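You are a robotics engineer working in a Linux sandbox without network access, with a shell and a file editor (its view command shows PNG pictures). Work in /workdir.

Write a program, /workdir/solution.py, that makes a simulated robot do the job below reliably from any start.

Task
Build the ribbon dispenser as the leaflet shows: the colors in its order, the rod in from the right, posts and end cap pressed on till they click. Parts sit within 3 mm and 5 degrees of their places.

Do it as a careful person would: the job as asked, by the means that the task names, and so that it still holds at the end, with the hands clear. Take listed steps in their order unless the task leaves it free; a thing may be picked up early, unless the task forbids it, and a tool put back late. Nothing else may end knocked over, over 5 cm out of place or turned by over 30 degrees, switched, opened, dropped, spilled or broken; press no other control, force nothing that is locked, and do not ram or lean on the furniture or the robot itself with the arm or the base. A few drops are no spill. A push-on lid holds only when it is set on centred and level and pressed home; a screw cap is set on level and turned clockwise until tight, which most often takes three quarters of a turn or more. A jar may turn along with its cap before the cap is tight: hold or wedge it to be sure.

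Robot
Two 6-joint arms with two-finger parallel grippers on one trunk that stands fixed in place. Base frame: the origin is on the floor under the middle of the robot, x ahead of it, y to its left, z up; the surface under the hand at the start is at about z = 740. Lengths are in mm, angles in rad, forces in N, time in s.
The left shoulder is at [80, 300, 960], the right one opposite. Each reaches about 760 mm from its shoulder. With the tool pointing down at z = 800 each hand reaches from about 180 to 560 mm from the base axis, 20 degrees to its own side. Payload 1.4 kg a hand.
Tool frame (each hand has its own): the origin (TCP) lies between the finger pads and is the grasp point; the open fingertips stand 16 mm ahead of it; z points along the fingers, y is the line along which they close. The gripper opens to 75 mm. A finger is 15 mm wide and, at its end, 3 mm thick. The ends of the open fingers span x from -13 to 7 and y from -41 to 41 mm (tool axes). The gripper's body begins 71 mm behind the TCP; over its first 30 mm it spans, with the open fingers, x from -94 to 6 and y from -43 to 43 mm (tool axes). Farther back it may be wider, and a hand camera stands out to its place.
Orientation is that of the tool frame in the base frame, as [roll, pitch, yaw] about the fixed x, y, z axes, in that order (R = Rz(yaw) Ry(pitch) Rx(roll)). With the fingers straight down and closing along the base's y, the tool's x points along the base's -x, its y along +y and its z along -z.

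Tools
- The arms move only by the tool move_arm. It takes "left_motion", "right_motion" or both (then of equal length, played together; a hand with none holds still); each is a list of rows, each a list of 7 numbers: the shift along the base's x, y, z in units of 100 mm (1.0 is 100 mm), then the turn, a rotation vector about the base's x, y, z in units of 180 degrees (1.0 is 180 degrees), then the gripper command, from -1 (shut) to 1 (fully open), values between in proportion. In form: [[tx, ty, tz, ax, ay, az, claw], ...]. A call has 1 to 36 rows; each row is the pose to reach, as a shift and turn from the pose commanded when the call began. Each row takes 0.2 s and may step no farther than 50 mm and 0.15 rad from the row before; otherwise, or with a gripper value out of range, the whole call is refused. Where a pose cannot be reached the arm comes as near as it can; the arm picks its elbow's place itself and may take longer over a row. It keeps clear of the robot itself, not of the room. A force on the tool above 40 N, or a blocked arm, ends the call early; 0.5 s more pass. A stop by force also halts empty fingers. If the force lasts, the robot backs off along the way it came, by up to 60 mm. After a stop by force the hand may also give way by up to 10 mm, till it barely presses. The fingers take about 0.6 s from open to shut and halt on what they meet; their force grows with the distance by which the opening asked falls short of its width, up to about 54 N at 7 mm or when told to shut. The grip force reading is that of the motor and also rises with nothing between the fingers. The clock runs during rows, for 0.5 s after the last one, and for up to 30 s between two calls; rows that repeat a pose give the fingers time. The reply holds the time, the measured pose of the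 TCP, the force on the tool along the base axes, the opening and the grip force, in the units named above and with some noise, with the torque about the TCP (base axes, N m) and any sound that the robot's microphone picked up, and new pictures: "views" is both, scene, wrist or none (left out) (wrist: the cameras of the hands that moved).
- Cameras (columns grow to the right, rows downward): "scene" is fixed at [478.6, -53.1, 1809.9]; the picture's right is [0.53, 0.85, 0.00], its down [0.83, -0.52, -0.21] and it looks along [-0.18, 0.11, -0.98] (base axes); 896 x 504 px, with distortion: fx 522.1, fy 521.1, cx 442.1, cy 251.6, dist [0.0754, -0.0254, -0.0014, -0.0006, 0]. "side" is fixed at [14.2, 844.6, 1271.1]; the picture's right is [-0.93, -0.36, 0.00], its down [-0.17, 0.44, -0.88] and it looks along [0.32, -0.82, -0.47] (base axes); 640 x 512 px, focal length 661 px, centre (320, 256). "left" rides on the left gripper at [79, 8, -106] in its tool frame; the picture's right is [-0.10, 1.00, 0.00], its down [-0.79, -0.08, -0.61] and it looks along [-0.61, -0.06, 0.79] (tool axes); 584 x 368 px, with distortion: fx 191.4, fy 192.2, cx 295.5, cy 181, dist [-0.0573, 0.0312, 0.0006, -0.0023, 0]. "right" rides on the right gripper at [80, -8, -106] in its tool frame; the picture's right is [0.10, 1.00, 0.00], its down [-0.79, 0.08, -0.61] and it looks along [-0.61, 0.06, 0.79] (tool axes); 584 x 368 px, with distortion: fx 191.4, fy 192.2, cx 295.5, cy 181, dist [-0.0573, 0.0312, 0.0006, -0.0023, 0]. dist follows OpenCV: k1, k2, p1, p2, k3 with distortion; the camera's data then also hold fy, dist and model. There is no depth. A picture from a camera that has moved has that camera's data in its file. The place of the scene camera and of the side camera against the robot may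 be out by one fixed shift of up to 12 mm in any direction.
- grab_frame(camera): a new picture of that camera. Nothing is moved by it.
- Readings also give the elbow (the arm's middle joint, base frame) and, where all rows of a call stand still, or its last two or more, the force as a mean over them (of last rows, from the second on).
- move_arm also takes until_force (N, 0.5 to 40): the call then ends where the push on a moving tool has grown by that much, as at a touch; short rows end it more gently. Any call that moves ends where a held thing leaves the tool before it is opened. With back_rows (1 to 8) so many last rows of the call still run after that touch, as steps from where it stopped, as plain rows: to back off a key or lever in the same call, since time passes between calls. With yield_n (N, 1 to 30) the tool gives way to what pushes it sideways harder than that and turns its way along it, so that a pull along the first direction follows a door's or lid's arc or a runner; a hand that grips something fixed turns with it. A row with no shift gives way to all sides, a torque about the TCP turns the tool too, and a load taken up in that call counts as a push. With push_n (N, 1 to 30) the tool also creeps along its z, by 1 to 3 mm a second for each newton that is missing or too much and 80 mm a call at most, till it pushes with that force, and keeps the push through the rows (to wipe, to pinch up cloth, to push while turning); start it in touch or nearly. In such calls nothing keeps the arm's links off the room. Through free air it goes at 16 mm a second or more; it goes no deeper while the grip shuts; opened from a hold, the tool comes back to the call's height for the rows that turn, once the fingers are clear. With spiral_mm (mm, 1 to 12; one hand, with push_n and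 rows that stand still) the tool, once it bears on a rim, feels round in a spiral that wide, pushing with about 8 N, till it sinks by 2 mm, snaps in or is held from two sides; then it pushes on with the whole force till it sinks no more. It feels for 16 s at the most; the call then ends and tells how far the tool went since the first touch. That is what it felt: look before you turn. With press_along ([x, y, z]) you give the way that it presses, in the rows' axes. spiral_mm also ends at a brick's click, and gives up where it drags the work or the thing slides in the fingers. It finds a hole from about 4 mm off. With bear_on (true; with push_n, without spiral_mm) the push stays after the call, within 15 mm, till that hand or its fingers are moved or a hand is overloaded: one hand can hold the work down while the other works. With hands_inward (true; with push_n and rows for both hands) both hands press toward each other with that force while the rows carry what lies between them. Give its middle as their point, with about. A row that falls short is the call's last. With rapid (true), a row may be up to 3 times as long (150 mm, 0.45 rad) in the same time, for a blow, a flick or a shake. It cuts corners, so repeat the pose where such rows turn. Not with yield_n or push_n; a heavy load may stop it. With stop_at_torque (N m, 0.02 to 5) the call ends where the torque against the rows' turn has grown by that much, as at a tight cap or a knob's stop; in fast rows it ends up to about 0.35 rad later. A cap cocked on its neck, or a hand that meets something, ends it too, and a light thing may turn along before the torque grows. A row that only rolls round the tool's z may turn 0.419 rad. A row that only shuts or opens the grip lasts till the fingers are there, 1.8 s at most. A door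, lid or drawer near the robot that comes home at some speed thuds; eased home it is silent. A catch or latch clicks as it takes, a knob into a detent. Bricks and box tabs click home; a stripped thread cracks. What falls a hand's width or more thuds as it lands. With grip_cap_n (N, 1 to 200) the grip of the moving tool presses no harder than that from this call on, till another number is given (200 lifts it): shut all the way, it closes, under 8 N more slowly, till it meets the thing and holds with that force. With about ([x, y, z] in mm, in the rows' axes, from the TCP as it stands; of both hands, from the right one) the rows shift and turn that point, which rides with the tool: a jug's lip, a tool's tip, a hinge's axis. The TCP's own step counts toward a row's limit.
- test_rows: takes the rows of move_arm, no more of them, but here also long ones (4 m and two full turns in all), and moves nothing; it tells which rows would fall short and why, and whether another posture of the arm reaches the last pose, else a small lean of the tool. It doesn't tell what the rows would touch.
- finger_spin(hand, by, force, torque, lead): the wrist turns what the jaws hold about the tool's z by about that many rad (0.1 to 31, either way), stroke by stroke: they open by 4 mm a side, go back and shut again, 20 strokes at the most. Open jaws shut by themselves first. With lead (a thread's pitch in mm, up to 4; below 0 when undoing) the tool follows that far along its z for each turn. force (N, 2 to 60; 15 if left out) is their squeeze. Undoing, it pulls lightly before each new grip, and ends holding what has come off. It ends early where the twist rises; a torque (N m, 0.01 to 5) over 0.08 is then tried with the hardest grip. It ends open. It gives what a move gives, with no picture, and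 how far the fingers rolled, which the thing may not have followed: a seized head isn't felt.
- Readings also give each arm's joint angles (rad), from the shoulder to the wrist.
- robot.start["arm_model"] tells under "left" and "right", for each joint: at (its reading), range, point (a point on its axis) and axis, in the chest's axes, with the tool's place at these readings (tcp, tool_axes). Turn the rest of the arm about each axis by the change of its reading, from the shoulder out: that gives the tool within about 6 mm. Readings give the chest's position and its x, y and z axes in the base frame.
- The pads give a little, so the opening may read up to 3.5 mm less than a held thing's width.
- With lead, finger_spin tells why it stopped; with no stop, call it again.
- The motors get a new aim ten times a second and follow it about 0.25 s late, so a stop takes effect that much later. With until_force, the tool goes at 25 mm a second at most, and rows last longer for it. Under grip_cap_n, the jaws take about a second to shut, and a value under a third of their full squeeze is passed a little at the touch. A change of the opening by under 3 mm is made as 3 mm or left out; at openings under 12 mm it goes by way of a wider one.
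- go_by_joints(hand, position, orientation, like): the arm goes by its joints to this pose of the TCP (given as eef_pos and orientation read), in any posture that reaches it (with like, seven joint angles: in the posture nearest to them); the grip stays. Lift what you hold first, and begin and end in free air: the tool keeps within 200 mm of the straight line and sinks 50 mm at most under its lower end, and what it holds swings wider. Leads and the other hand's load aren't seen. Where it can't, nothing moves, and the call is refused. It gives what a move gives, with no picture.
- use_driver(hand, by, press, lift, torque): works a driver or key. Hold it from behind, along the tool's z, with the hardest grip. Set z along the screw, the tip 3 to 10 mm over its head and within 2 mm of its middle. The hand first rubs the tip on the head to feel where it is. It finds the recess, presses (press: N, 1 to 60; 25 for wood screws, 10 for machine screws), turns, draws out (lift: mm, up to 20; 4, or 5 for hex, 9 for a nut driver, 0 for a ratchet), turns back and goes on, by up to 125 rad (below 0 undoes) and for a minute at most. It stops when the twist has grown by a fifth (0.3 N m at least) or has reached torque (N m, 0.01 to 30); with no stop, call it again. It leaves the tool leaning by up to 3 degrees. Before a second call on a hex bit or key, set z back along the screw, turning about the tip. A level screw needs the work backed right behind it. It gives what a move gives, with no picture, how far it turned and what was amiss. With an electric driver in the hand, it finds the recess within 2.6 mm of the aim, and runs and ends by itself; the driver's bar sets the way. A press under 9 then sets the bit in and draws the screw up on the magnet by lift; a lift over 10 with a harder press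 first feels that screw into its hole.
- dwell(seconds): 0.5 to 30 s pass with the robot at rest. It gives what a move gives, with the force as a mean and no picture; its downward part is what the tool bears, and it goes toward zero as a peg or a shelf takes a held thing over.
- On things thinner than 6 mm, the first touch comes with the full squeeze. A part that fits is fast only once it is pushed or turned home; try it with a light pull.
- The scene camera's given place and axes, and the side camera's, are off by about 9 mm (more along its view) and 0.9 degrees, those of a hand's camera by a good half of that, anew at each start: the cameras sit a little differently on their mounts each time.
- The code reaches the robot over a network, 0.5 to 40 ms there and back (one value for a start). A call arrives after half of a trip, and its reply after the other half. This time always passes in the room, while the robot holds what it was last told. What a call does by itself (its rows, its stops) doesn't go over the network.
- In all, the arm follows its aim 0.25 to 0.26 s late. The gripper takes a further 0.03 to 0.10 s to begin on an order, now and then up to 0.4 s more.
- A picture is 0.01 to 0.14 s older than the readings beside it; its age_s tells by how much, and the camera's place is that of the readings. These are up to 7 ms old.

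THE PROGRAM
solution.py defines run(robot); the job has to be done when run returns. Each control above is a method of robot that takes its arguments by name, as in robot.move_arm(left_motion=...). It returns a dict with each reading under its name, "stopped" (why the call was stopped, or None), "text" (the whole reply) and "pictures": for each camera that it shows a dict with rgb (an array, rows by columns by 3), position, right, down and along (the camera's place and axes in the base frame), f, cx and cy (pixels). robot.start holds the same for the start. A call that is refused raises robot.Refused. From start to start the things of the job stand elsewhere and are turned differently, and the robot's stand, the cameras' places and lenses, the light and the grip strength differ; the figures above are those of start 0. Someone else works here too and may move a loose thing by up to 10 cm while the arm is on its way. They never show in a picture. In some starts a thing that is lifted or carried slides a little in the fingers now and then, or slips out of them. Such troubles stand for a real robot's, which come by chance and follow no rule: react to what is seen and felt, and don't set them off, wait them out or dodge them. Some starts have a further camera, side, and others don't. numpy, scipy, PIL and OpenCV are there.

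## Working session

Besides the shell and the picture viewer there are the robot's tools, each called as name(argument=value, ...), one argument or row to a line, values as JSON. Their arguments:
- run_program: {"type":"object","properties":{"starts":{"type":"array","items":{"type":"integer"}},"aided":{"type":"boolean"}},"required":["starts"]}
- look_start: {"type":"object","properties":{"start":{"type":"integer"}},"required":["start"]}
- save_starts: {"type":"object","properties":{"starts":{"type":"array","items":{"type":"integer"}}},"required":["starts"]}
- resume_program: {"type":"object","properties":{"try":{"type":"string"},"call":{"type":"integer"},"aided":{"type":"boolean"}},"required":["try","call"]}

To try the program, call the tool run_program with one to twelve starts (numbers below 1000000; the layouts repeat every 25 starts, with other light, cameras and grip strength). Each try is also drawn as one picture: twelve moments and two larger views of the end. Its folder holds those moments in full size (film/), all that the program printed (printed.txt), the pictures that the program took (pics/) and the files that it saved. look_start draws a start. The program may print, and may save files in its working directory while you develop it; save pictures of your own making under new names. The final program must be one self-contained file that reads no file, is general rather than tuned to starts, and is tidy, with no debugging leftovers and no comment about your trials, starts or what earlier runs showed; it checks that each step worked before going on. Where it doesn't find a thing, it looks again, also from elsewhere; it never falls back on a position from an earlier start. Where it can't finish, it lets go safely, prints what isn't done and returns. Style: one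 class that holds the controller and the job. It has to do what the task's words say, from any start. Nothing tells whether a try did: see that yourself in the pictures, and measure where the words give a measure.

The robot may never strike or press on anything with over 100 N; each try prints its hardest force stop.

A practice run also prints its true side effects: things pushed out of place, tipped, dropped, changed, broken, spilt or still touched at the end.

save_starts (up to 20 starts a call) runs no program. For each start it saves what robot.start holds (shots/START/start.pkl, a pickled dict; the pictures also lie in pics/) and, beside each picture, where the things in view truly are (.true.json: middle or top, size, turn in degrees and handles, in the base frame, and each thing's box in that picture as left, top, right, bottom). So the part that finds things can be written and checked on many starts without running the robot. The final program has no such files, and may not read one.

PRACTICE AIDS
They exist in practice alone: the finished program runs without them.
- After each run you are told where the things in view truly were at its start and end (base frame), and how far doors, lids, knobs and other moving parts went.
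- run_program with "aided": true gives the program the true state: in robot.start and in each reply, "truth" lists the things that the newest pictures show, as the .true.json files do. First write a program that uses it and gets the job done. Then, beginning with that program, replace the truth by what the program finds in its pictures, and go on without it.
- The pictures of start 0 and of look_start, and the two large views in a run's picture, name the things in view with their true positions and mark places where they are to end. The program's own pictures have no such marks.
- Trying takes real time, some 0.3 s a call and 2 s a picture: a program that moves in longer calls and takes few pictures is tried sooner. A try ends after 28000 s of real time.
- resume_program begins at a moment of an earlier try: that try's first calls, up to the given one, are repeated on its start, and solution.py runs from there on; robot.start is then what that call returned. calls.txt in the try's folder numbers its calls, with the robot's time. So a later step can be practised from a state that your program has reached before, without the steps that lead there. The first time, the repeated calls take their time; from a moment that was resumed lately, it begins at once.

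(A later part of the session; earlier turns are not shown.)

```bash
cd /workdir && sed -n 331,660p src/e_control.py
```

```text
        """Fit everything to a picture, what shows largest first, and check the parts in `focus`. Gives those of them that fail."""
        missed = []
        for part in sorted(self.parts, key=lambda part: (not part.level, not part.sure, -picture.extent(part))):
            if part in focus and not part.lost:
                missed += [] if self.check(picture, part) else [part]
            elif part in self.things() and all(link.sure for link in part.line() if link in self.parts) and not (part is self.rod and part.parent in self.arms):
                scene = self.scene(picture)
                share, count = self.belief.see(picture, [part], scene, 0.65)
                if part.level and share < 0.3 and count > 60 and self.belief.confirm(picture, part, scene, self.slack(part))[0] < 0.5:
                    self.find([picture], part, 20)
        self.confused |= any(arm.oddness() > self.credible for arm in self.arms)
        return missed

    def slack(self, part):
        return part.play((7, 7, 0.05), (0.01, 0.01, 3)) if part.level else part.play((5, 5, 2), (4, 4, 8))

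    def look(self, arm, *focus):
        for part in self.study(self.shoot(arm.camera), focus):
            raise Halt(f"the {part.name} is not where it was")

    def vantage(self, arm, points, far, subject=None, shun=(), partner=None):
        """The cost and the frame of the best place from which a hand's camera sees some points on a subject, so `far` away.

        It would rather not look along the directions in `shun`, and keeps clear of the other arm on its path `partner`.
        """
        target, other, ground = np.mean(points, 0), self.other(arm), self.ground()
        *turns, slant, aside = self.random.uniform((-180, -50, -20, 8, -35), (180, 0, 20, 36, 35), (4000, 5)).T * DEG
        distance, frames = self.random.uniform(*far, len(slant)), np.tile(np.eye(4), (len(slant), 1, 1))
        frames[:, :3, :3] = Rotation.from_euler("ZYX", np.transpose(turns)).as_matrix() @ TOOL_DOWN
        sight = (frames[:, :3, :3] @ unit(np.c_[-np.tan(slant), np.tan(aside), np.ones_like(slant)])[..., None])[..., 0]
        frames[:, :3, 3] = target - frames[:, :3, :3] @ arm.camera.local[:3, 3] - distance[:, None] * sight
        cost = ground.costs(arm, frames, 75, 75, steep=0.2) + np.abs(joints(arm.side, frames) - arm.q).max(1) / 2
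        cost += distance / 120 + 2 * aside ** 2 + 4 * (slant - 0.4) ** 2 + sum(3 * (sight @ way) ** 2 for way in shun)
        good = np.flatnonzero(np.isfinite(cost))
        good = good[ground.clearance(frames[good], *hand_points(75, 75), WIDE) > 0]
        scene = [body for body in self.things() + self.hands if subject not in body.line()]
        best, here, looks, apart = (np.inf, None), (arm.local, arm.width), 0, min(30, self.distance(arm, [arm.q]) - 5)
        for k in good[np.argsort(cost[good])][:400]:
            if cost[k] >= best[0] or looks > 60:
                break
            if partner and self.distance(arm, [arm.readings_for(frames[k])], partner) < 30:
                continue
            if other.held and self.distance(arm, self.route(arm, frames[k], ground)) < apart:
                continue
            arm.local, looks = frames[k], looks + 1
            arm.set_width(75)
            sights, seen = points - arm.camera.place, apply(inv(arm.camera.pose), points)
            outside = np.any(np.abs(seen[:, :2]) > seen[:, 2:] * HAND_FIELD, 1)
            hidden = np.mean(outside | (cast(scene, arm.camera.place, unit(sights))[0] < np.linalg.norm(sights, axis=1) - 8))
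            best = min(best, (cost[k] + 5 * hidden, frames[k]), key=lambda option: option[0])
            arm.local = here[0]
            arm.set_width(here[1])
        return best

    def view(self, point, arms=None, far=(170, 260), subject=None, shun=(EX / 2, EY / 2), size=12):
        """Take the camera of a free hand to where it sees all within `size` of a point well. Gives a picture from there, or None."""
        points = point + grid((-size, 0, size), (-size, 0, size), [6])
        options = [(*self.vantage(arm, points, far, subject, shun), arm) for arm in arms or self.arms if not arm.held]
        _, M, arm = min(options, key=lambda option: option[0], default=(0, None, None))
        if M is not None:
            self.travel(arm, M, 75)
            return self.shoot(arm.camera)

    def pictures(self, near=None):
        """Pictures from one place after another, for as long as something is being searched."""
        spots = [None] + [np.array([x, y, TABLE]) for x in (400, 580) for y in (0, 300, -250)] + [None]
        for spot in spots if near is None else [near] + spots:
            if spot is None:
                for arm in self.arms:
                    self.park(arm)
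                for camera in self.cameras.values():
                    picture = self.shoot(camera)
                    self.study(picture)
                    yield picture
            elif picture := self.view(spot, far=(280, 350), shun=(EX, EY), size=120):
                self.study(picture)
                yield picture

    def pinpoint(self, part):
        """Look at a part that may lie anyhow from three sides, and fit it to all of the pictures."""
        pictures, sights = [], []
        for _ in range(3):
            if picture := self.view(part.place, subject=part, shun=sights):
                self.study(picture)
                pictures.append(picture.freeze())
                sights.append(unit(part.place - picture.camera.place))
        part.lost = not self.find(pictures, part, 12 if part in self.dividers else 40, 90)
        part.refuted += [part.place] * part.lost
        self.belief.loosen(part, part.play(1, 0.5))

    def locate(self, part):
        """Make sure of where a part is, searching for it if it is lost."""
        search, part.refuted = self.pictures(np.r_[part.place[:2], TABLE + 10]), []
        for _ in range(10):
            if part.lost and not any(self.find([picture], part) for picture in search):
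                break
            if part.stray and not part.sure:
                self.pinpoint(part)
            elif not part.sure and (picture := self.view(part.place, subject=part)):
                self.study(picture, [part])
            if part.sure or self.seated(part):
                return
        raise Halt(f"the {part.name} is nowhere to be seen")

    def stock(self, board, parts, places):
        """Expect parts at their places on a board."""
        for part, place in zip(parts, places):
            self.belief.put(part, board.pose @ frame(place), board)
            self.belief.loosen(part, part.play(0.5, 0.4))
            part.lost, part.sure = False, True

    def survey(self):
        """Find the boards, the base and the leaflet, and read the colours."""
        self.stock(self.spool_board, self.dividers, [(x, RACK_Y, BOARD_TOP + DIVIDER_HALF[2]) for x in RACK_X])
        self.stock(self.rod_board, (self.rod, self.bar, self.cap), (ROD_REST, BAR_REST, CAP_REST))
        drawn = np.array([[on_sheet(u + du, v + dv) for u, v in bay for du, dv in grid((-3, 0, 3), (-5, 0, 5))] for bay in SHEET_SPOOLS])
        nested = np.array([grid((x - 6, x, x + 6), (NEST_Y - 8, NEST_Y, NEST_Y + 8), [NEST_Z + 20]) for x in NEST_X])
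        nests = None
        for picture in self.pictures():
            if not self.order:
                M, match = find_leaflet(picture)
                if match > 0.55:
                    self.belief.put(self.leaflet, M, None if picture.camera.parent else picture.camera)
                    self.leaflet.lost = False
                    self.order = ribbon_order(picture, self.scene(picture), apply(M, drawn))
            for part in self.parts[2::-1]:
                if part.lost:
                    self.find([picture], part)
            if not self.spool_board.lost and not nests:
                nests = ribbon_order(picture, self.scene(picture), apply(self.spool_board.pose, nested))
                self.stock(self.spool_board, [self.spools[colour] for colour in nests or ()], [(x, NEST_Y, NEST_Z) for x in NEST_X])
            if self.order and not any(part.lost for part in self.parts[:3]):
                break
        else:
            raise Halt("the leaflet, the base and the two boards were not all found")
        for part in self.parts:
            if part.lost:
                self.find([picture], part)
        self.calibrate()

    def calibrate(self):
        """Let each hand's camera see a board and the base. Where the cameras have come to disagree, what they told is forgotten first."""
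        if self.confused:
            self.credible, self.confused = 1.3 * self.credible, False
            for arm in self.arms:
                self.belief.forget(arm)
            for part in self.parts:
                if part.parent is None:
                    self.belief.loosen(part, 1.5 * self.slack(part))
                    part.sure = False
        for arm, part in ((self.right, self.rod_board), (self.right, self.base), (self.left, self.spool_board), (self.left, self.base)):
            if picture := self.view(part.place + 20 * EZ, [arm], (260, 325), part, (1.5 * EX, 1.5 * EY), 100):
                self.study(picture, [part])
        self.edge = min(apply(board.pose, board.points)[:, 0].min() for board in self.parts[1:3])
        self.wall = (self.spool_board.place + self.rod_board.place)[1] / 2 - BENCH_HALF

    # ------------------------------------------------------------ handling

    def reach(self, arm, part, hold, width, spare):
        """Bring the open fingers round a part; `hold` is the tool's frame in the part's. Gives the frame aimed at."""
        planned, ground = part.pose, self.ground(part)
        while spare > self.FREE_SPARE and ground.clearance((planned @ hold)[None], *hand_points(width, min(width + spare, 75)), TIGHT)[0] <= 0:
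            spare -= 1
        self.shunned.append(planned @ hold)
        self.travel(arm, planned @ hold, width + spare)
        for _ in range(3):
            expected = inv(arm.pose) @ part.pose
            self.look(arm, part)
            moved = gap(planned, part.nearest(part.pose, planned))
            if np.linalg.norm(moved[:3]) > 15 or np.linalg.norm(moved[3:]) > 0.2:
                raise Halt(f"the {part.name} lies otherwise than was thought")
            M = part.nearest(part.pose, planned) @ hold
            hover = shifted(M, EZ * (arm.place[2] - M[2, 3]))
            if np.linalg.norm(gap(expected, inv(arm.pose) @ part.pose)[:3]) < 5:
                break
            self.glide(arm, hover)
        lowest = min(self.ground(part).clearance(M[None], *hand_points(width, min(width + spare, 75)), TIGHT)[0] + 0.3, 2)
        for _ in range(3):
            near = shifted(M, 8 * EZ)
            self.follow(arm, self.line(arm, hover, 12) + self.line(arm, near, 12, hover) + self.line(arm, M, 4, near), False)
            if self.home_in(arm, M, (2.5, 2.5, 1.6), -max(lowest, 0.3)):
                return M
            hover = shifted(M, 14 * EZ)
        self.rise(arm)
        part.sure = self.seated(part)
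        raise Halt(f"the hand does not get to the {part.name}")

    def clasp(self, arm, part, M, hold, width):
        """Close a hand that was sent to frame M on a part. Gives whether the fingers have the part's width between them."""
        self.grip(arm, 0)
        if held := width - 4.5 < arm.width < width + 2.5:
            off = gap(arm.pose, M) * (1, 0, 1, 0, 1, 0)
            self.belief.put(part, arm.pose @ nudge(off) @ inv(hold), arm)
            self.belief.loosen(part, part.play((1, 0.3, 1), (0.5, 1.5, 0.5), arm.pose))
            arm.held, arm.grasp, arm.mishaps = part, arm.width, 0
            self.shunned.pop()
        return held

    def take(self, arm, part, hold, width, spare=PICK_SPARE):
        """Take a part from where it rests."""
        M, opening = self.reach(arm, part, hold, width, spare), arm.opening
        if not self.clasp(arm, part, M, hold, width):
            self.let_go(arm, opening - arm.width)
            part.sure, part.stray = False, not part.level and part.parent is not self.base
            raise Halt(f"the fingers did not close on the {part.name}")

    def meeting(self, giver, part, hold, width, seat):
        """Where a hand that has a part in the grip `hold` can pass it to the other hand, in a grip that suits its seat.

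        Gives the cost, the part's frame there, the other hand's frame in the part's, and the width that it holds.
        The seat trades places with the free one of its kind that is nearest to that hand.
        """
        taker, ground, best = self.other(giver), self.ground(part), (np.inf, None, None, None)
        twin = min((twin for twin in self.seats if twin.parts is seat.parts and not twin.part), key=lambda twin: taker.side * twin.local[0, 3])
        seat.local, twin.local = twin.local, seat.local
        fit = ground.holds(taker, part, self.course(seat), self.FREE_SPARE, self.thrust(seat))[0] + part.demerits
        fingers, options = hand_points(width, min(width + self.PICK_SPARE, 75)), []
        taken = cKDTree(apply(hold, fingers[0]))
        for j in np.flatnonzero(np.isfinite(fit) & (taker.name in seat.arms)):
            points = hand_points(part.widths[j], min(part.widths[j] + self.PASS_SPARE, 75))[0]
            for grip in part.turns[::1 if part.axis is None else 3] @ part.grips[j]:
                if (apart := taken.query(apply(grip, points), distance_upper_bound=20)[0].min()) > 9:
                    options.append((fit[j] + max(20 - apart, 0) / 5, grip, part.widths[j]))
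        for first, grip, grasp in sorted(options, key=lambda option: option[0])[:16]:
            near = np.tile(np.eye(4), (600, 1, 1))
            near[:, :3, :3] = Rotation.from_euler("ZYX", self.random.normal((0, 0, 0), (75, 25, 18), (600, 3)) * DEG).as_matrix() @ TOOL_DOWN
            near[:, :3, 3] = self.random.uniform((250, -130, 860), (450, 130, 980), (600, 3))
            given = near @ inv(grip) @ hold
            room, wrist = np.minimum(giver.room(given), giver.room(given @ STAND_OFF)), (given @ STAND_OFF @ frame(-TOOL_FROM_WRIST))[:, :3, 3]
            free = (room > 0.1) & (wrist[:, 0] > 240) & (ground.clearance(given, *fingers, WIDE) > 10)
            cost = first + sum(ground.costs(taker, frames, 75, 75, steep=0.5) for frames in (near, near @ STAND_OFF)) / 2
            cost += np.where(free, 0.2 / room + given[:, 2, 2] + 1, np.inf)
            for k in np.argsort(cost)[:6]:
                if cost[k] < best[0]:
                    q, way_in = giver.readings_for(given[k]), self.route(taker, near[k] @ STAND_OFF, ground)
                    if self.distance(taker, way_in, [q]) > 12:
                        best = (cost[k], near[k] @ inv(grip), grip, grasp)
        return best

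    def hand_over(self, giver, seat):
        """Pass the held part to the other hand, in a grip that suits its seat. Gives whether there was a way to."""
        part, taker = giver.held, self.other(giver)
        self.park(taker)
        self.look(giver, part)
        _, M, hold, width = self.meeting(giver, part, inv(part.local), round(giver.width), seat)
        if M is None:
            return False
        self.shunned.append(M @ hold)
        self.travel(giver, M @ inv(part.local))
        self.belief.loosen(giver, sigma(2, 1))
        self.look(giver, part)
        self.travel(taker, part.pose @ hold @ STAND_OFF, width + self.PASS_SPARE)
        for back in (25, 0):
            picture = self.shoot(taker.camera)
            self.belief.see(picture, giver.fingers, self.scene(picture))
            self.study(picture, [part])
            M = part.pose @ hold
            self.glide(taker, M @ frame((0, 0, -back)), 6, back > 0)
        opening = taker.opening
        if self.home_in(taker, M, 2.5) and self.clasp(taker, part, M, hold, width):
            giver.held, part.stray, opening = None, True, giver.width + self.PICK_SPARE
        empty = taker if giver.held else giver
        self.grip(empty, opening)
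        self.glide(empty, empty.pose @ STAND_OFF, 5, False)
        self.look(empty, part)
        self.park(empty)
        self.confused = False
        if giver.held:
            raise Halt(f"the other hand did not get hold of the {part.name}")
        return True

    def settle(self, part, seat):
        """Expect a part in its seat."""
        self.belief.put(part, part.nearest(self.base.pose @ seat.local, part.pose), self.base)
        self.belief.loosen(part, part.play(*seat.rattle, self.base.pose @ seat.local))

    def let_go(self, arm, spare, pose=None, seat=None):
        """Open the fingers by `spare` and rise from the part, which is left at about `pose`, or in a seat."""
        part, opening, arm.held, arm.seat = arm.held, arm.width + spare, None, None
        if part:
            part.stray = False
        if seat and seat.drop:
            self.grip(arm, arm.width + 3.5)
        if seat:
            self.settle(part, seat)
        elif part:
            self.belief.put(part, part.pose if pose is None else pose)
            self.belief.loosen(part, part.play((3, 3, 0.05), (0.01, 0.01, 2)) if part is self.base else part.play((3, 3, 0.3), (1, 1, 5)))
        self.grip(arm, opening)
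        if arm.load.any():
            self.relax(arm)
        self.rise(arm)

    def carry(self, arm, planned, goal):
        """The tool's frame that puts the held part at `goal`, as near to the frame `planned` as the part's symmetry allows."""
        part = arm.held
        return part.nearest(goal, planned @ part.local) @ inv(part.local)

    def set_down(self, arm, M, rest, topples=False):
        """Leave the held part in the frame `rest`, with the tool at about M. There it stays, unless it `topples`."""
        part = arm.held
        self.travel(arm, M)
        self.look(arm, part)
        floor = apply(rest, part.points)[:, 2].min()
        M = shifted(M, EZ * (floor - apply(M @ part.local, part.points)[:, 2].min()))
        near = shifted(M, 4 * EZ)
        self.follow(arm, self.line(arm, near, 10) + self.line(arm, shifted(M, -1.5 * EZ), 2, near), False)
        lying = part.nearest(rest, part.pose)
        self.let_go(arm, self.PICK_SPARE, frame(np.r_[part.place[:2], lying[2, 3]], lying[:3, :3]))
        part.sure, part.stray = False, topples
        if not topples:
            self.look(arm, part)

    def put_aside(self, arm):
        """Leave the held part in an open place: in one of its stances or, if need be, at a slant from which it topples into one."""
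        part = arm.held
        self.rise(arm)
        slants = [frame(R=TOOL_DOWN) @ turned(EX, side) @ turned(EY, lean) @ part.local for side in (-25, 25) for lean in (-30, 0, 30)]
        slants = [part.grounded(frame(R=M[:3, :3])) for M in slants]
        for stances, room, reach in ((part.steady, 0, 520), (slants, 60, 490), (slants, 40, 520), (slants, 0, 560)):
            rests = self.rests(part, stances, room, reach)
            cost, k, M = self.delivery(arm, shifted(rests, 3 * EZ)[:, None], self.PICK_SPARE)
            if np.isfinite(cost):
                return self.set_down(arm, M, rests[k], stances is slants)
        raise Halt(f"there is no room to put the {part.name} down")

    def delivery(self, arm, courses, spare, push=None):
        """Of some courses of frames for the held part, the one that the hand follows best: its cost, its number and the tool's last frame."""
        if not len(courses):
            return np.inf, None, None
```

```bash
cd /workdir && sed -n 661,880p src/e_control.py
```

```text
        part, ground, width = arm.held, self.ground(), round(arm.width)
        tools = np.array(courses)[:, :, None] @ part.turns @ inv(part.local)
        cost = ground.costs(arm, tools.reshape(-1, 4, 4), width, min(width + spare, 75), push).reshape(tools.shape[:3]).mean(1)
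        k, turn = np.unravel_index(cost.argmin(), cost.shape)
        return cost.min(), k, tools[k, -1, turn]

    def rests(self, part, stances, room=0, reach=np.inf):
        """Some frames in which a part can be left, with `room` and in `reach` of a shoulder, clear of the base and the rod's way in."""
        ground = self.ground(part)
        spots = np.c_[self.random.triangular(0, 80, 360, 900) + self.edge, self.random.normal((part.place + self.base.place)[1] / 2, 180, 900)]
        spots = spots[(np.abs(spots[:, 1]) < 600) & (np.hypot(spots[:, 0] - 60, np.abs(spots[:, 1]) - 300) < reach)]
        frames = np.array([flat((*spot, 0), self.random.uniform(0, 2 * np.pi)) @ stance for spot in spots for stance in stances])
        points = apply_all(frames, part.points)
        x, y = np.abs(apply(inv(self.base.pose), points)[..., :2] - (0, SLOT_Y)).transpose(2, 0, 1)
        free = self.on_bench(points) & ((y > 45) | self.seated(self.cap)) & ((x > BASE_HALF[0] + 25) | (y > BASE_HALF[1] + SLOT_Y + 20))
        return ground.rests(part, frames[free.all(1) & (ground.space(frames[:, :2, 3]) >= room) & (frames[:, 0, 3] >= self.edge + room)])[:160]

    def course(self, seat):
        """The frames that a part passes with the hand on it, from before its first gate to where it is let go."""
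        return [self.base.pose @ seat.before(left) for left in ([seat.drop] if seat.way[2] else np.linspace(seat.gates[0] + 25, 0, 3))]

    def thrust(self, seat):
        """The direction in which a part is pressed into its seat, if it is."""
        return self.base.pose[:3, :3] @ seat.way if seat.clicks else None

    def plan(self, part, seat):
        """The next move that brings a part to its seat, by as few and as easy regrips as can be.

        Gives the hand, its frame in the part's, the width held, the tool's frame at the end, and where the part rests then, if it does.
        The tool's frame is None if the part is to be passed to the other hand. Gives None if no hand can take the part.
        """
        ground, course = self.ground(part), self.course(seat)

        def table(poses, spare, push=None):
            return (np.array(column) for column in zip(*(ground.holds(arm, part, poses, spare, push) for arm in self.arms)))

        engaged = self.engaged(part, seat)
        take, take_turn = map(np.array, zip(*(table([shifted(part.pose, lift * EZ)], spare) for lift, spare in (
            (0, self.PICK_SPARE), (0, self.FREE_SPARE), (2 * part.stray, self.FREE_SPARE)))))
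        take += np.array([0, 2, 5])[:, None, None]
        take, take_turn = take.min(0) + part.demerits + self.random.uniform(0, 0.1, take.shape[1:]), take.argmin(0).choose(take_turn)
        fit, fit_turn = table(course[-1:] if engaged else course, self.FREE_SPARE, self.thrust(seat))
        fit[[arm.name not in seat.arms for arm in self.arms]] = np.inf
        a, j = np.unravel_index(np.argmin(take + fit), take.shape)
        best, end, rest = (take + fit)[a, j], course[-1] @ part.turns[fit_turn[a, j]] @ part.grips[j], None
        rests = self.rests(part, part.steady) if best > 6.5 and not engaged else ()
        if len(rests):
            cost, turn = (np.array(column) for column in zip(*(table([pose], self.PICK_SPARE) for pose in rests)))
            askew = cost[:, :, None] + part.askew
            detour = sum(np.linalg.norm(rests[:, :3, 3] - end[:3, 3], axis=1) for end in (part.pose, course[-1])) / 400
            leave = askew.min(3) + (np.where(np.abs(rests[:, 2, 2]) > 0.9, 2.3, 3.8) + detour)[:, None, None]
            again = cost + part.demerits
            onward = (again + fit).min((1, 2))
            hops = np.array([(row + leave).min((1, 2)) for row in again])
            for _ in range(2):
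                onward = np.minimum(onward, (hops + onward).min(1))
            total = take + leave + onward[:, None, None]
            if total.min() < best:
                k, a, j = np.unravel_index(total.argmin(), total.shape)
                i = askew[k, a, j].argmin()
                best, end, rest = total.min(), rests[k] @ part.turns[turn[k, a, i]] @ part.grips[i], rests[k]
        if np.isinf(best):
            (a, j), end = np.unravel_index(take.argmin(), take.shape), None
        if np.isinf(best) or part.stray and rest is not None:
            for b, i in zip(*np.unravel_index(np.argsort(take, None)[:12], take.shape)):
                if take[b, i] + 5 < best:
                    hold = part.turns[take_turn[b, i]] @ part.grips[i]
                    if (cost := take[b, i] + self.meeting(self.arms[b], part, hold, part.widths[i], seat)[0]) < best:
                        a, j, best, end, rest = b, i, cost, None, None
        if np.isfinite(take[a, j]):
            return self.arms[a], part.turns[take_turn[a, j]] @ part.grips[j], part.widths[j], end, rest

    def sweep(self, part, length=50):
        """Push a part toward a more open place with the shut fingertips."""
        ground, whole, hand, options = self.ground(part), self.ground(), hand_points(0, 0), []
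        points = apply(part.pose, part.points) - part.place
        axes = np.array([frame(R=hand_axes(*angles)) @ frame((0, 0, -15)) for angles in grid(range(0, 360, 30), (0, 25, 45)) * DEG])
        for way in (rot(EZ * bearing * DEG) @ EX for bearing in range(0, 360, 15)):
            track = points[np.abs(points @ np.cross(EZ, way)) < 8]
            rim = track[track @ way < np.min(track @ way) + 8]
            tools = np.array([shifted(axes, part.place + (np.min(rim @ way) + t) * way) for t in spaced(-12, length, 8)])
            tools = shifted(tools, (0.3 - np.min([ground.clearance(frames, *hand, TIGHT) for frames in tools], 0))[:, None] * EZ)
            tips = apply_all(tools[0], hand[0])[..., 2].min(1) - part.place[2]
            fit = (tips < rim[:, 2].max() - 2) & (whole.clearance(tools[0], *hand, TIGHT) > -1)
            poses = np.array([shifted(part.pose, t * way) for t in spaced(10, length, 10)])
            own, below = ground.under(poses, part.points, -1)
            ease = min(ground.holds(arm, part, poses[-1:], self.PICK_SPARE)[0].min() for arm in self.arms)
            first = np.clip(below - own, 0, 12).max(1).mean() + min(ease, 8) + np.linalg.norm(poses[-1, :3, 3] - self.base.place) / 30
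            for arm in self.arms if self.on_bench(poses[-1, :3, 3]) and fit.any() else ():
                cost = first + sum(ground.costs(arm, tools[k, fit], 0, 0, steep=0.5) for k in (0, -1)) / 2
                options.append((cost.min() + self.random.uniform(), arm, *tools[:, fit][[0, -1], cost.argmin()], poses[-1]))
        cost, arm, begin, end, pose = min(options, key=lambda option: option[0], default=[np.inf] * 5)
        if np.isinf(cost):
            raise Halt(f"no hand can get at the {part.name}")
        self.shunned.append(begin)
        self.park(self.other(arm))
        self.travel(arm, begin, 0)
        planned = part.place
        self.look(arm, part)
        begin, end = (shifted(M, part.place - planned) for M in (begin, end))
        self.glide(arm, begin, 5, False)
        self.home_in(arm, begin, (4, 4, 1.2))
        self.belief.put(part, pose)
        part.sure = False
        self.glide(arm, end, 4, False)
        self.glide(arm, shifted(end, 0.1 * (begin - end)[:3, 3]), 4, False)

    def prepare(self, part, seat):
        """Put a part where a hand can take it in a grip that suits its seat. Gives the plan for that last move."""
        for _ in range(6):
            self.locate(part)
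            if move := self.plan(part, seat):
                arm, hold, width, end, rest = move
                if rest is None:
                    return arm, hold, width, end
                self.take(arm, part, hold, width)
                self.rise(arm)
                self.set_down(arm, end, rest)
            elif part.stray:
                self.sweep(part)
            else:
                part.sure, part.stray = False, True
        raise Halt(f"the {part.name} could not be laid ready")

    def watch(self, arm, seat, path):
        """Post the other hand where its camera sees the held part from the side, at the mouth of a seat, while `arm` goes along a path.

        Gives that hand, or None.
        """
        other, part = self.other(arm), arm.held
        if other.held:
            return None
        ahead = (part.points @ part.pose[:3, :3].T) @ self.base.pose[:3, :3] @ seat.way
        points = apply(part.pose, part.points[ahead > max(ahead.max() - 60, 0.3 * ahead.max())])
        M = self.vantage(other, points, (140, 330), part, arm.pose[:3, ::2].T, path)[1]
        if M is not None:
            self.travel(other, M, 75)
            return other

    def offset(self, part, seat):
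        """How far a part's leading end is from home along the seat's way, and how far off that line (base axes)."""
        home = self.base.pose @ seat.before(0)
        tip = seat.way * np.max(part.points @ seat.way)
        off = apply(inv(home), apply(part.pose @ inv(part.nearest(home, part.pose)) @ home, tip)) - tip
        return -off @ seat.way, off - seat.way * (off @ seat.way)

    def engaged(self, part, seat):
        """Whether a part is on its way into a seat, past the first gate."""
        left, aside = self.offset(part, seat)
        return -5 < left < seat.gates[0] - 3 and np.linalg.norm(aside) < 6 and self.misfit(part, seat)[1] < 12

    def misfit(self, part, seat):
        """How far a part is from a seat, in mm and degrees."""
        off = gap(part.nearest(self.base.pose @ seat.local, part.pose), part.pose)
        return np.linalg.norm(off[:3]), np.linalg.norm(off[3:]) / DEG

    def insert(self, arm, seat, planned):
        """Lead the held part through the gates of its seat, trying again a little shifted and turned wherever it bears on a rim.

        If there is a doubt about how it is held, the other hand's camera watches it at the first gate.
        """
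        part, arm.seat, eyes = arm.held, seat, [arm]
        doubtful, watched, hold = part is self.rod or part.stray, False, part.local

        def aim(*where):
            return self.carry(arm, planned, self.base.pose @ seat.before(*where))

        def look():
            self.belief.loosen(self.base, self.base.play((0.5, 0.5, 0), (0, 0, 0.2)))
            self.belief.loosen(part, part.play((1, 0.1, 1), (0.3, 1, 0.3), arm.pose))
            for eye in eyes:
                self.look(eye, self.base, part)
            slid = gap(hold, part.nearest(part.local, hold))
            if np.linalg.norm(slid[:3]) > 15 or np.linalg.norm(slid[3:]) > 8 * DEG:
                part.stray = True
                raise Halt(f"the {part.name} has slid in the fingers")

        for gate in [gate for gate in seat.gates if gate < self.offset(part, seat)[0] + 3]:
            first, drift, halt = gate == seat.gates[0], np.zeros(3), gate + seat.halt
            for attempt in range(12):
                aside = rot(seat.way * attempt * 2.4) @ np.roll(seat.way, 1) * seat.search * np.sqrt(max(attempt - 2, 0))
                twist = 0.6 * (-1) ** attempt * np.sqrt(attempt) / np.abs(part.points).max()
                if first and doubtful and not watched:
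                    self.glide(arm, aim(halt + 12), 8, False)
                    watcher = self.watch(arm, seat, [arm.readings_for(aim(left)) for left in (halt + 15, gate - 10)])
                    eyes, watched = [arm] + [watcher] * bool(watcher), True
                    look()
                    halt = gate + seat.halt
                if attempt or first:
                    self.glide(arm, aim(halt, aside), 5, not attempt and not watched)
                    if first and attempt in (0, 1, 2, 4, 8):
                        look()
                    for _ in range(2):
                        if np.linalg.norm(self.offset(part, seat)[1] - aside) > 1.2:
                            self.glide(arm, aim(halt - 1, aside), 4, False)
                before, past = aim(halt - 2, aside - drift), aim(max(gate - seat.probe - attempt / 2, seat.drop), aside - drift, twist)
                self.follow(arm, self.line(arm, before, 8) + self.line(arm, past, 2.5, before), False)
                left, off = self.offset(part, seat)
                bearing = -self.base.pose[:3, :3] @ seat.way @ self.reply[arm.name + "_contact_force"]
                if seat.clicked or left < gate - seat.probe + (2.5 if bearing > 1.5 else 4.5):
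                    break
                if left > gate + 10 and (watched or not first):
                    raise Halt(f"the {part.name} is caught on its way in")
                drift, halt = np.clip(drift + 0.5 * (off - aside), -3, 3), max(gate, left) + seat.halt
                doubtful |= attempt > 0 or left > gate + 3
            else:
                raise Halt(f"the {part.name} does not find its way in")
            if len(eyes) > 1:
                self.park(eyes.pop())
        self.glide(arm, aim(seat.drop or -1.5), 5, False)
        if seat.drop:
            self.home_in(arm, aim(seat.drop), (1.5, 0.8, 3))
        elif not seat.clicks and self.offset(part, seat)[0] > (2 + 0.025 * np.abs(part.points).max() if seat.way[2] else 7):
            part.stray = True
            raise Halt(f"the {part.name} jams short of its seat")
```

```bash
cd /workdir && cat src/f_job.py; cat xlib.py
```

```text
    def press(self, arm, seat):
        """Press the held part home with growing force until it clicks; the other hand holds against it if it holds the rod."""
        way, other = self.thrust(seat), self.other(arm)

        def push(force):
            self.push({arm: way * force} | ({other: -way * (force + 1.5)} if other.held else {}))

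        for force in range(4, 33, 4):
            push(force)
            if seat.clicked:
                break
        push(0)
        seat.presses += 1

    # ------------------------------------------------------------ the job

    def site(self):
        """Where the base is to stand: facing the robot, near both arms, with room to be turned."""
        spots = grid(np.arange(self.edge + 65, 620, 4), np.arange(-160, 240, 4))
        cramp = np.maximum(np.hypot(*BASE_HALF) + 14 - self.ground(self.base).space(spots), 0)
        return flat((*spots[np.argmin(np.linalg.norm(spots - (390, 10), axis=1) + 12 * cramp)], TABLE), -np.pi / 2)

    def place_base(self):
        """Slide the base to its site, then turn it there, with new grips as the arms' reach asks for them."""
        for _ in range(6):
            self.locate(self.base)
            site, now = self.site(), self.base.pose
            shift, turn = site[:3, 3] - now[:3, 3], wrap(yaw_of(site) - yaw_of(now))
            if np.linalg.norm(shift) < 25 and abs(turn) < 7 * DEG:
                return
            slide = [shifted(now, t * shift) for t in spaced(0, 1, 20 / np.linalg.norm(shift))[1:]] if np.linalg.norm(shift) > 10 else []
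            swing = [(slide or [now])[-1] @ turned(EZ, angle) for angle in spaced(0, turn / DEG, 12)[1:]]
            ground, options = self.ground(self.base), []
            for arm in self.arms:
                costs = np.array([ground.costs(arm, pose @ self.base.grips, 35, 39) for pose in [now] + slide + swing])
                for hold, cost in zip(self.base.grips, costs.T):
                    steps = int(np.cumprod(np.isfinite(cost)).sum())
                    if steps > 1:
                        options.append((cost[:steps].mean() + cost[0] - steps, steps - 1, arm, hold))
            if not options:
                raise Halt("no hand can move the base")
            _, steps, arm, hold = min(options, key=lambda option: option[0])
            self.take(arm, self.base, hold, 35, 4)
            for poses in (slide[:steps], swing[:max(steps - len(slide), 0)]):
                self.drag(arm, [pose @ hold for pose in poses])
            self.leave_base(arm)
            self.look(arm, self.base)
        raise Halt("the base could not be brought to face the robot")

    def drag(self, arm, frames):
        """Move a hand that holds the base through the frames, with the pull that the base's friction is felt to take."""
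        last = arm.pose
        for M in frames + frames[-1:]:
            self.play({arm: self.lead(arm, self.line(arm, M, 10, last))})
            arm.load = -np.r_[self.reply[arm.name + "_contact_force"], self.reply[arm.name + "_torque"]] * (1, 1, 0, 0, 0, 1)
            last = M
            if np.linalg.norm(arm.load[:3]) > 22:
                raise Halt("the base sticks")
        if frames:
            self.relax(arm)

    def leave_base(self, arm):
        self.let_go(arm, 4, flat((*self.base.place[:2], TABLE), yaw_of(self.base.pose)))

    def lay_out(self):
        """The seats of the parts, in the leaflet's order."""
        self.seats = (
            [Seat("divider", self.dividers, (x, SLOT_Y, SLOT_FLOOR + DIVIDER_HALF[2]), (0.3, 0.5), -EZ, [BASE_TOP - SLOT_FLOOR]) for x in SLOT_X]
            + [Seat(colour + " spool", [self.spools[colour]], (x, SLOT_Y, REST_Z), ((2, 0.4, 0.3), 1), -EZ, [47], drop=9.5)
               for colour, x in zip(self.order, BAY_X)]
            + [Seat("rod", [self.rod], (-1, SLOT_Y, REST_Z), ((3, 0.4, 0.2), 0.15), -EX, list(SLOT_X[::-1] + ROD_HALF + 1), 1.5, arms=["right"]),
               Seat("end cap", [self.cap], (-102, SLOT_Y, REST_Z), ((1.5, 0.5, 0.4), 0.5), EX, [14], 0.7, clicks=True, arms=["left"])]
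            + [Seat("post", self.posts, (x, PEG_Y, BASE_TOP + POST_HALF), ((0.2, 0.2, 0.8), 0.5), -EZ, [PEG_TOP - BASE_TOP], clicks=True)
               for x in PEG_X]
            + [Seat("bar", [self.bar], (0, PEG_Y, BASE_TOP + POST_HALF + POST_SHOULDER + BAR_HALF[2]), (0.5, 0.5), -EZ, [10])])

    def seat_of(self, part):
        return next(seat for seat in self.seats if part in seat.parts)

    def hold_rod(self):
        """Hold the rod by its head, lightly pushed home."""
        arm, seat = self.right, self.seat_of(self.rod)
        way = self.base.pose[:3, :3] @ seat.way
        cost, turn = self.ground(self.rod).holds(arm, self.rod, [self.rod.pose], self.FREE_SPARE + 4, way)
        j = np.argmin(cost + 99 * self.rod.demerits)
        if np.isinf(cost[j]):
            raise Halt("the rod's head is out of reach")
        self.take(arm, self.rod, self.rod.turns[turn[j]] @ self.rod.grips[j], 2 * HEAD_R, self.FREE_SPARE + 4)
        arm.seat = seat
        self.push({arm: 3 * way})

    def leave_rod(self):
        """Let go of the rod with its head against the last divider."""
        arm = self.right
        for force in (4, 1.5):
            self.push({arm: force * self.base.pose[:3, :3] @ arm.seat.way})
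        self.let_go(arm, self.FREE_SPARE, seat=arm.seat)

    def regrip(self, arm, seat):
        """The hand that is to put a held part into its seat, and its frame there; the part changes hands if it has to."""
        part = arm.held
        self.rise(arm)
        for hand in (arm, self.other(arm)):
            if hand is arm or self.hand_over(arm, seat):
                cost, _, planned = self.delivery(hand, [self.course(seat)], self.FREE_SPARE, self.thrust(seat))
                if cost < 6 + 6 * (hand is not arm) and hand.name in seat.arms:
                    return hand, planned
        self.put_aside(part.parent)
        raise Halt(f"the {part.name} was held awkwardly")

    def fit(self, seat):
        """Bring a part to its seat, put it in, and see that it sits."""
        for part in self.parts:
            if part is self.base or part.stray:
                self.locate(part)
        arm, planned, engaged = next((arm for arm in self.arms if arm.held in seat.parts), None), None, False
        if arm is None:
            spare = [part for part in seat.parts if not self.seated(part)]
            part = min(spare, key=lambda part: (part.lost, np.linalg.norm(part.place - apply(self.base.pose, seat.local[:3, 3]))))
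            arm, hold, width, planned = self.prepare(part, seat)
            engaged = self.engaged(part, seat)
            self.take(arm, part, hold, width, self.FREE_SPARE if engaged else self.PICK_SPARE)
        part = arm.held
        if planned is None:
            arm, planned = self.regrip(arm, seat)
        if not engaged:
            seat.clicked, on_base = False, inv(self.base.pose) @ planned
            self.rise(arm)
            self.travel(arm, self.carry(arm, planned, self.course(seat)[0]))
            self.look(arm, self.base, part)
            if np.linalg.norm((self.base.pose @ on_base - planned)[:3, 3]) > 20:
                raise Halt("the base has been moved")
            if not seat.way[2]:
                self.glide(arm, self.carry(arm, planned, self.course(seat)[0]), 10)
        if part is self.cap:
            self.hold_rod()
        self.insert(arm, seat, planned)
        if seat.clicks:
            self.press(arm, seat)
        self.let_go(arm, self.FREE_SPARE, seat=seat)
        if part is self.cap:
            self.leave_rod()
        if not seat.clicked and part is not self.rod:
            self.study(self.shoot(arm.camera), [self.base, part])
            self.locate(part)
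            shift, turn = self.misfit(part, seat)
            if shift > 2.5 + np.max(seat.rattle[0]) or turn > 6 or seat.clicks and (seat.presses < 3 or shift > 2):
                raise Halt(f"the {part.name} does not sit right")
        seat.part = part

    def inspect(self):
        """Look at the dispenser from both sides. A seat counts as empty again if the pictures speak against its part."""
        self.locate(self.base)
        evidence = dict.fromkeys(self.seats, 0.0)
        for seat in self.seats:
            self.belief.loosen(seat.part, seat.part.play(*seat.rattle, self.base.pose @ seat.local))
        for arm in self.arms:
            if picture := self.view(apply(self.base.pose, (-50 * arm.side, SLOT_Y, 82)), [arm]):
                self.study(picture, [self.base] + [seat.part for seat in self.seats])
                for seat in self.seats:
                    share, count = self.belief.see(picture, [seat.part], self.scene(picture), np.inf)
                    evidence[seat] += self.merit(picture, seat.part, share + 0.1, count)
        for seat in self.seats:
            if evidence[seat] < -15 and seat.part not in self.posts:
                seat.part.lost, seat.part.sure, seat.part.stray = True, False, True
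                seat.part, seat.clicked = None, False

    def play_taken(self, seat):
        """How far a part sits to the right of its seat's middle."""
        return apply(inv(self.base.pose), seat.part.place)[0] - seat.local[0, 3]

    def centre(self, seat):
        """Ease a spool to the middle of its bay: the fingertips feel for the dividers' tops, then close just short of holding it."""
        part, width, across, options = seat.part, 2 * SPOOL_HALF, self.base.pose[:3, 0], []
        ground, halfway = self.ground(*self.spools.values()), shifted(part.pose, -across * self.play_taken(seat) / 2)
        for arm in self.arms:
            cost, turn = ground.holds(arm, part, [halfway], self.FREE_SPARE)
            cost[part.widths != width] = np.inf
            j = cost.argmin()
            options.append((cost[j], arm, inv(part.pose) @ halfway @ part.turns[turn[j]] @ part.grips[j]))
        cost, arm, hold = min(options, key=lambda option: option[0])
        if np.isinf(cost):
            raise Halt(f"the {part.name} is out of reach")
        M = self.reach(arm, part, hold, width, self.FREE_SPARE)
        self.glide(arm, shifted(M, -5.5 * EZ), 2, False)
        aside = across @ (M[:3, 3] - apply(self.base.pose, seat.local[:3, 3])) + 0.2 * self.play_taken(seat)
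        M = shifted(M, EZ * (arm.place[2] + 1.8 - M[2, 3]) - aside * across)
        self.glide(arm, M, 1, False)
        self.home_in(arm, M, (2.5, 0.7, 1.0))
        self.grip(arm, width + 1)
        self.settle(part, seat)
        self.let_go(arm, self.FREE_SPARE)

    def push_rod_home(self):
        self.hold_rod()
        self.leave_rod()

    def recover(self, patience):
        """After a mishap: get the hands into free air. They put down what they hold once it has seen more mishaps than `patience`."""
        if any(arm.held for arm in self.arms):
            self.call("dwell", seconds=0.5)
        for arm in filter(self.emptied, self.arms):
            part, seat, arm.held, arm.seat = arm.held, arm.seat, None, None
            if seat and seat.holds():
                self.settle(part, seat)
            else:
                self.belief.put(part, part.pose)
                part.lost, part.sure, part.stray = True, False, not part.level
        for arm in self.arms:
            part, seat = arm.held, arm.seat
            if seat or arm.load.any():
                self.relax(arm)
            if part is self.base:
                self.leave_base(arm)
            elif seat and seat.holds():
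                self.let_go(arm, self.FREE_SPARE, seat=seat)
            elif seat:
                out = max(seat.gates[0] + 15 - self.offset(part, seat)[0], 5) * self.base.pose[:3, :3] @ -seat.way
                self.glide(arm, shifted(arm.pose, out), 8, False)
                arm.seat = None
            if arm.astray:
                self.glide(arm, shifted(self.above(arm, arm.pose, self.ground()), 15 * EZ), 10, False)
                self.jump(arm, arm.q)
        for arm in self.arms:
            arm.mishaps += 1
            if arm.held and (arm.mishaps > patience or self.confused):
                arm.mishaps = 0
                self.put_aside(arm)
        if self.confused and self.seats:
            self.calibrate()

    def attempt(self, step, *arguments, tries=10):
        """Do a step, trying again after each mishap; a fit that breaks down numerically counts as one."""
        for _ in range(tries):
            try:
                self.recover(2 if step == self.fit else 0)
                return step(*arguments)
            except (Halt, ValueError, cv2.error) as mishap:
                trouble = str(mishap)
        raise Halt(trouble)

    def build(self):
        for arm in self.arms:
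            self.attempt(self.jump, arm, arm.readings_for(self.parking(arm)))
        self.attempt(self.survey)
        self.lay_out()
        self.assemble()

    def assemble(self):
        if not any(seat.part for seat in self.seats):
            self.attempt(self.place_base)
        for seat in self.seats:
            if not seat.part:
                if self.rod in seat.parts:
                    for post, peg in zip(self.posts, self.seats[-3:-1]):
                        self.attempt(self.prepare, post, peg)
                self.attempt(self.fit, seat)
        self.tidy()

    def tidy(self):
        """Put back what has come off. The spools and the rod have play along the rod: bring each near the middle of its place."""
        for _ in range(3):
            self.attempt(self.inspect)
            empty = [seat for seat in self.seats if not seat.part]
            for seat in empty:
                if seat.parts not in ([self.cap], [self.bar]):
                    raise Halt(f"the {seat.name} has come out of its seat")
                self.attempt(self.fit, seat)
            loose = [seat for seat in self.seats if seat.drop and abs(self.play_taken(seat)) > 1.75]
            for seat in loose:
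                with contextlib.suppress(Halt):
                    self.attempt(self.centre, seat, tries=2)
            if not empty + loose:
                break
        if self.play_taken(self.seat_of(self.cap)) > 1.7:
            with contextlib.suppress(Halt):
                self.attempt(self.push_rod_home, tries=2)

    def withdraw(self):
        """Leave the hands empty and clear of everything. A part that cannot be put aside is let go just above what is under it."""
        for arm in self.arms:
            for _ in range(2):
                try:
                    self.attempt(self.park, arm, tries=3)
                    break
                except Halt:
                    with contextlib.suppress(Halt):
                        self.glide(arm, shifted(arm.pose, -EZ * (self.headroom(arm, [arm.pose], self.ground())[0] + 14)), 5, False)
                        self.let_go(arm, self.PICK_SPARE)

    def run(self):
        """Do the job, and tell what is not done."""
        try:
            self.build()
        except Halt as trouble:
            print(f"Stopped, because {trouble}.")
        self.withdraw()
        undone = [seat.name for seat in self.seats if not seat.part or np.any(np.greater(self.misfit(seat.part, seat), (4, 12)))]
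        print("Not done: " + (", ".join(undone) or "anything") if undone or not self.seats else "The dispenser is built.")


import pickle,time,traceback,os,glob,sys,builtins
np.set_printoptions(precision=1,suppress=True,linewidth=170)
LOG=open('log.txt','w')
def say(*a): print(*a,file=LOG,flush=True)
def d6(d): return np.r_[d[:3],d[3:]/DEG]
def overlay(pic,E,k=2):
    im=cv2.resize(pic.rgb[...,::-1].astype(np.uint8),None,fx=k,fy=k,interpolation=cv2.INTER_CUBIC)
    o,s=E.match(np.zeros(len(E.pixel)),1.0)
    for p,ss in zip(E.pixel,s):
        q=(p+.5)*k-.5
        cv2.circle(im,tuple(np.round(q*16).astype(int)),14,(0,255,0) if ss>.5 else (0,200,255) if ss>.15 else (0,0,255),-1,cv2.LINE_AA,4)
    return im
class Spy:
    def __init__(s,r): s.r=r;s.start=r.start;s.n=0;s.note(r.start.get('truth') or []);s.Refused=r.Refused
    def note(s,T):
        old=s.__dict__.setdefault('seen',{});s.latest={}
        for t in T:
            c=np.array(t['centre']);L=old.setdefault(t['name'],[])
            if not any(np.abs(c-p).max()<1.5 for p in L):
                if s.n>12 and 'divider' not in t['name']: say('        truth',t['name'],c.astype(int).tolist(),t.get('yaw'),t.get('tilt'))
                L.append(c)
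    def __getattr__(s,name):
        def call(**k):
            r=s.last=getattr(s.r,name)(**k);s.n+=1
            if r.get('truth'): s.note(r['truth'])
            odd=[l for l in r['text'].split('\n') if name!='grab_frame' and not l.startswith(('stops so far','left_','right_','time_s','chest','left joints','right joints','truth')) and l.strip()]
            if odd: say('   !',s.n,' | '.join(odd)[:300])
            return r
        return call
def nm(o):
    if isinstance(o,(Body,Seat)): return o.name
    if isinstance(o,np.ndarray) and o.shape==(4,4):
        return '<%d %d %d|yaw %d lean %d side %d>'%(*o[:3,3],np.arctan2(-o[0,1],o[1,1])/DEG,np.arctan2(-o[2,0],-o[2,2])/DEG,np.arcsin(np.clip(o[2,1],-1,1))/DEG)
    if isinstance(o,(float,np.floating)): return '%.1f'%o
    if isinstance(o,(tuple,list)): return '('+' '.join(map(nm,o[:6]))+')'
    if isinstance(o,np.ndarray) and o.size>6 or isinstance(o,(Picture,dict)): return '.'
    return str(o)
SC=[]
def spy_see(f):
    def g(self,picture,bodies,scene,*a,**k):
        r=f(self,picture,bodies,scene,*a,**k)
        if r[1]>=FEW_EDGES and 'limit' not in k: SC.append(f'{bodies[0].name[:4]}{r[0]*10:.0f}')
        return r
    return g
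Belief.see=spy_see(Belief.see)
def light(s):
    idx={id(b):i for i,b in enumerate(s.belief.bodies)}
    return dict(cov=s.belief.cov.astype(np.float64),bodies=[(b.name,b.state,idx.get(id(b.parent)),b.local,{k:(v.copy() if isinstance(v,np.ndarray) else v) for k,v in vars(b).items() if k in('lost','sure','stray','faults','slack','q','width','opening')}) for b in s.belief.bodies],
      held=[a.held and s.parts.index(a.held) for a in s.arms],parts=[idx[id(p)] for p in s.parts],order=s.order,edge=s.edge,wall=s.wall,seated=[t.part and s.parts.index(t.part) for t in s.seats])
class X(Builder):
    shots=0
    def shoot(s,camera):
        s.shots+=1;p=super().shoot(camera);r=s.robot.last;d=dict(r['pictures'][camera.name]);d['rgb']=cv2.imencode('.png',np.asarray(d['rgb']))[1];p.number=s.shots
        pickle.dump((light(s),camera.name,d,r.get('truth'),dict(s.robot.latest)),open(f'snap{s.shots:03d}.pkl','wb'));return p
    def dump(s,picture):
        sc=s.scene(picture);E=Edges(picture,[b for b in sc if b.state is not None and b not in s.arms and b is not s.leaflet]+[picture.hands[1]],sc)
        if not len(E.pixel): return
        E.search(3)
        cv2.imwrite(f'v{picture.number:03d}.jpg',overlay(picture,E))
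    def study(s,picture,focus=()):
        SC.clear();r=super().study(picture,focus);s.dump(picture)
        pickle.dump([s.parts.index(p) for p in focus],open(f'snap{picture.number:03d}.pkl','ab'))
        say(f'    v{s.shots} {picture.camera.name[0]} [{",".join(p.name[:4] for p in focus)}]',' '.join(SC),'MISSED '+r[0].name if r else '');return r
    def suppose(s,*a):
        r=super().suppose(*a);s.merits.append(round(r));return r
    merits=[]
    def find(s,pictures,part,*a):
        t=time.process_time();r=super().find(pictures,part,*a);[s.dump(p) for p in pictures]
        say(f'    v{s.shots} find{len(pictures)}',part.name,r,part.place,'z',part.pose[:3,2].round(2).tolist(),'x',part.pose[:3,0].round(2).tolist(),'%.1fs'%(time.process_time()-t),sorted(set(s.merits))[::-1][:3],[round(v) for v in a if v<1e4]);s.merits.clear();return r
    def offset(s,part,seat):
        r=super().offset(part,seat)
        if part.parent in s.arms and sys._getframe(1).f_code.co_name=='insert' and getattr(s,'lastoff',0)!=r[0]: s.lastoff=r[0];say('      off %.1f'%r[0],r[1],'F',np.array(s.reply[part.parent.name+'_contact_force']))
        return r
    def misfit(s,part,seat):
        if sys._getframe(1).f_code.co_name=='engaged': return super().misfit(part,seat)
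        H=s.base.pose@seat.local;G=part.nearest(H,part.pose);Rb=s.base.pose[:3,:3]
        say('    misfit',seat.name,Rb.T@(part.place-H[:3,3]),Rb.T@rotvec(part.pose[:3,:3]@G[:3,:3].T)/DEG,'doubt',d6(s.belief.doubt(part,s.base)))
        return super().misfit(part,seat)
    def grip(s,arm,o):
        super().grip(arm,o)
        if o==31: say('    centre',arm.width,arm.place,s.reply[arm.name+'_contact_force'])
        if o==0: say('    shut',arm.width,s.reply[arm.name+'_grip_force'])
    def play(s,aims,**k):
        super().play(aims,**k)
        if sys._getframe(1).f_code.co_name in('push','drag'): say('      ',[(a.name[0],a.place.round(1).tolist(),s.reply[a.name+'_contact_force'],s.reply[a.name+'_torque']) for a in aims])
    def attempt(s,step,*a,**k):
        r=s.robot;s.robot=None;pic=s.__dict__.pop('pic',None)
        pickle.dump((s.__dict__|{'reply':None},r.n),open(f'state{r.n:04d}.pkl','wb'));s.robot=r
        return super().attempt(step,*a,**k)
def traced(name):
    f=getattr(X,name)
    def g(s,*a,**k):
        t=time.process_time()
        if name not in('plan','misfit','site','vantage','meeting'): say(f'{s.robot.n} {s.reply["time_s"]:.0f}s {name}',*map(nm,a))
        try: r=f(s,*a,**k)
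        except (ValueError,cv2.error) as e:
            say('CRASH',name,traceback.format_exc()[-500:]);raise
        except Halt as e:
            if name=='build': say('FAILED',e)
            if name in('fit','place_base','recover','prepare','inspect','centre','push_rod_home'): say('HALT',e)
            raise
        if name in('plan','misfit','site','vantage','meeting'): say(f'  {name} ->',nm(r),'%.1fs'%(time.process_time()-t))
        return r
    setattr(X,name,g)
for n in 'survey sweep hand_over calibrate put_aside pinpoint fit inspect centre push_rod_home place_base prepare take set_down insert press park plan site vantage meeting'.split(): traced(n)
def refresh(x):
    for k,v in dict(shunned=[],credible=65.,confused=False).items(): x.__dict__.setdefault(k,v)
    for p in x.parts:
        f={'base':base,'divider':divider,'rod':rod,'end cap':cap,'post':post,'bar':bar,'spool board':lambda:Part('spool board',spool_board_shape()),'rod board':lambda:Part('rod board',rod_board_shape())}.get(p.name) or (lambda:spool(p.name.split()[0]))
        p.__dict__.update({k:v for k,v in vars(f()).items() if k not in('parent','local','state','lost','sure','stray','doubted','refuted') or k not in vars(p)})
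    for b in x.belief.bodies+x.hands+[x.trunk,x.leaflet]: b.__dict__.setdefault('plate',False)
    x.trunk.solids,x.leaflet.solids=trunk_shape(),leaflet_shape()
    for a in x.arms:
        n=Arm(a.name,a.side);a.__dict__.update({k:v for k,v in vars(n).items() if k not in vars(a) or k=='solids'})
        for f,g in zip(a.fingers,n.fingers): f.solids=g.solids
def run(robot):
    import types
    m=types.ModuleType(__name__);m.__dict__.update(globals());sys.modules[__name__]=m
    if robot.start['time_s']>0:
        x=X.__new__(X);src=open('/workdir/resume.txt').read().strip();d,n=pickle.load(open(src,'rb'));x.__dict__.update(d);x.robot=Spy(robot);x.robot.n=n;x.reply=robot.start
        say('resumed',src)
        refresh(x)
        old=[s.part for s in x.seats];x.lay_out()
        for s,p in zip(x.seats,old): s.part=p
    else: x=X(Spy(robot))
    try:
        if robot.start['time_s']>0: X.build=X.assemble
        traced('build');x.run()
    except Exception: say('CRASH',traceback.format_exc()[-1500:]);print(traceback.format_exc()[-150:])
    [s.part and x.misfit(s.part,s) for s in x.seats];say('END',sum(bool(s.part) for s in x.seats),x.shots,'pictures, cpu',round(time.process_time()),'odd',[round(a.oddness()) for a in x.arms])
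```

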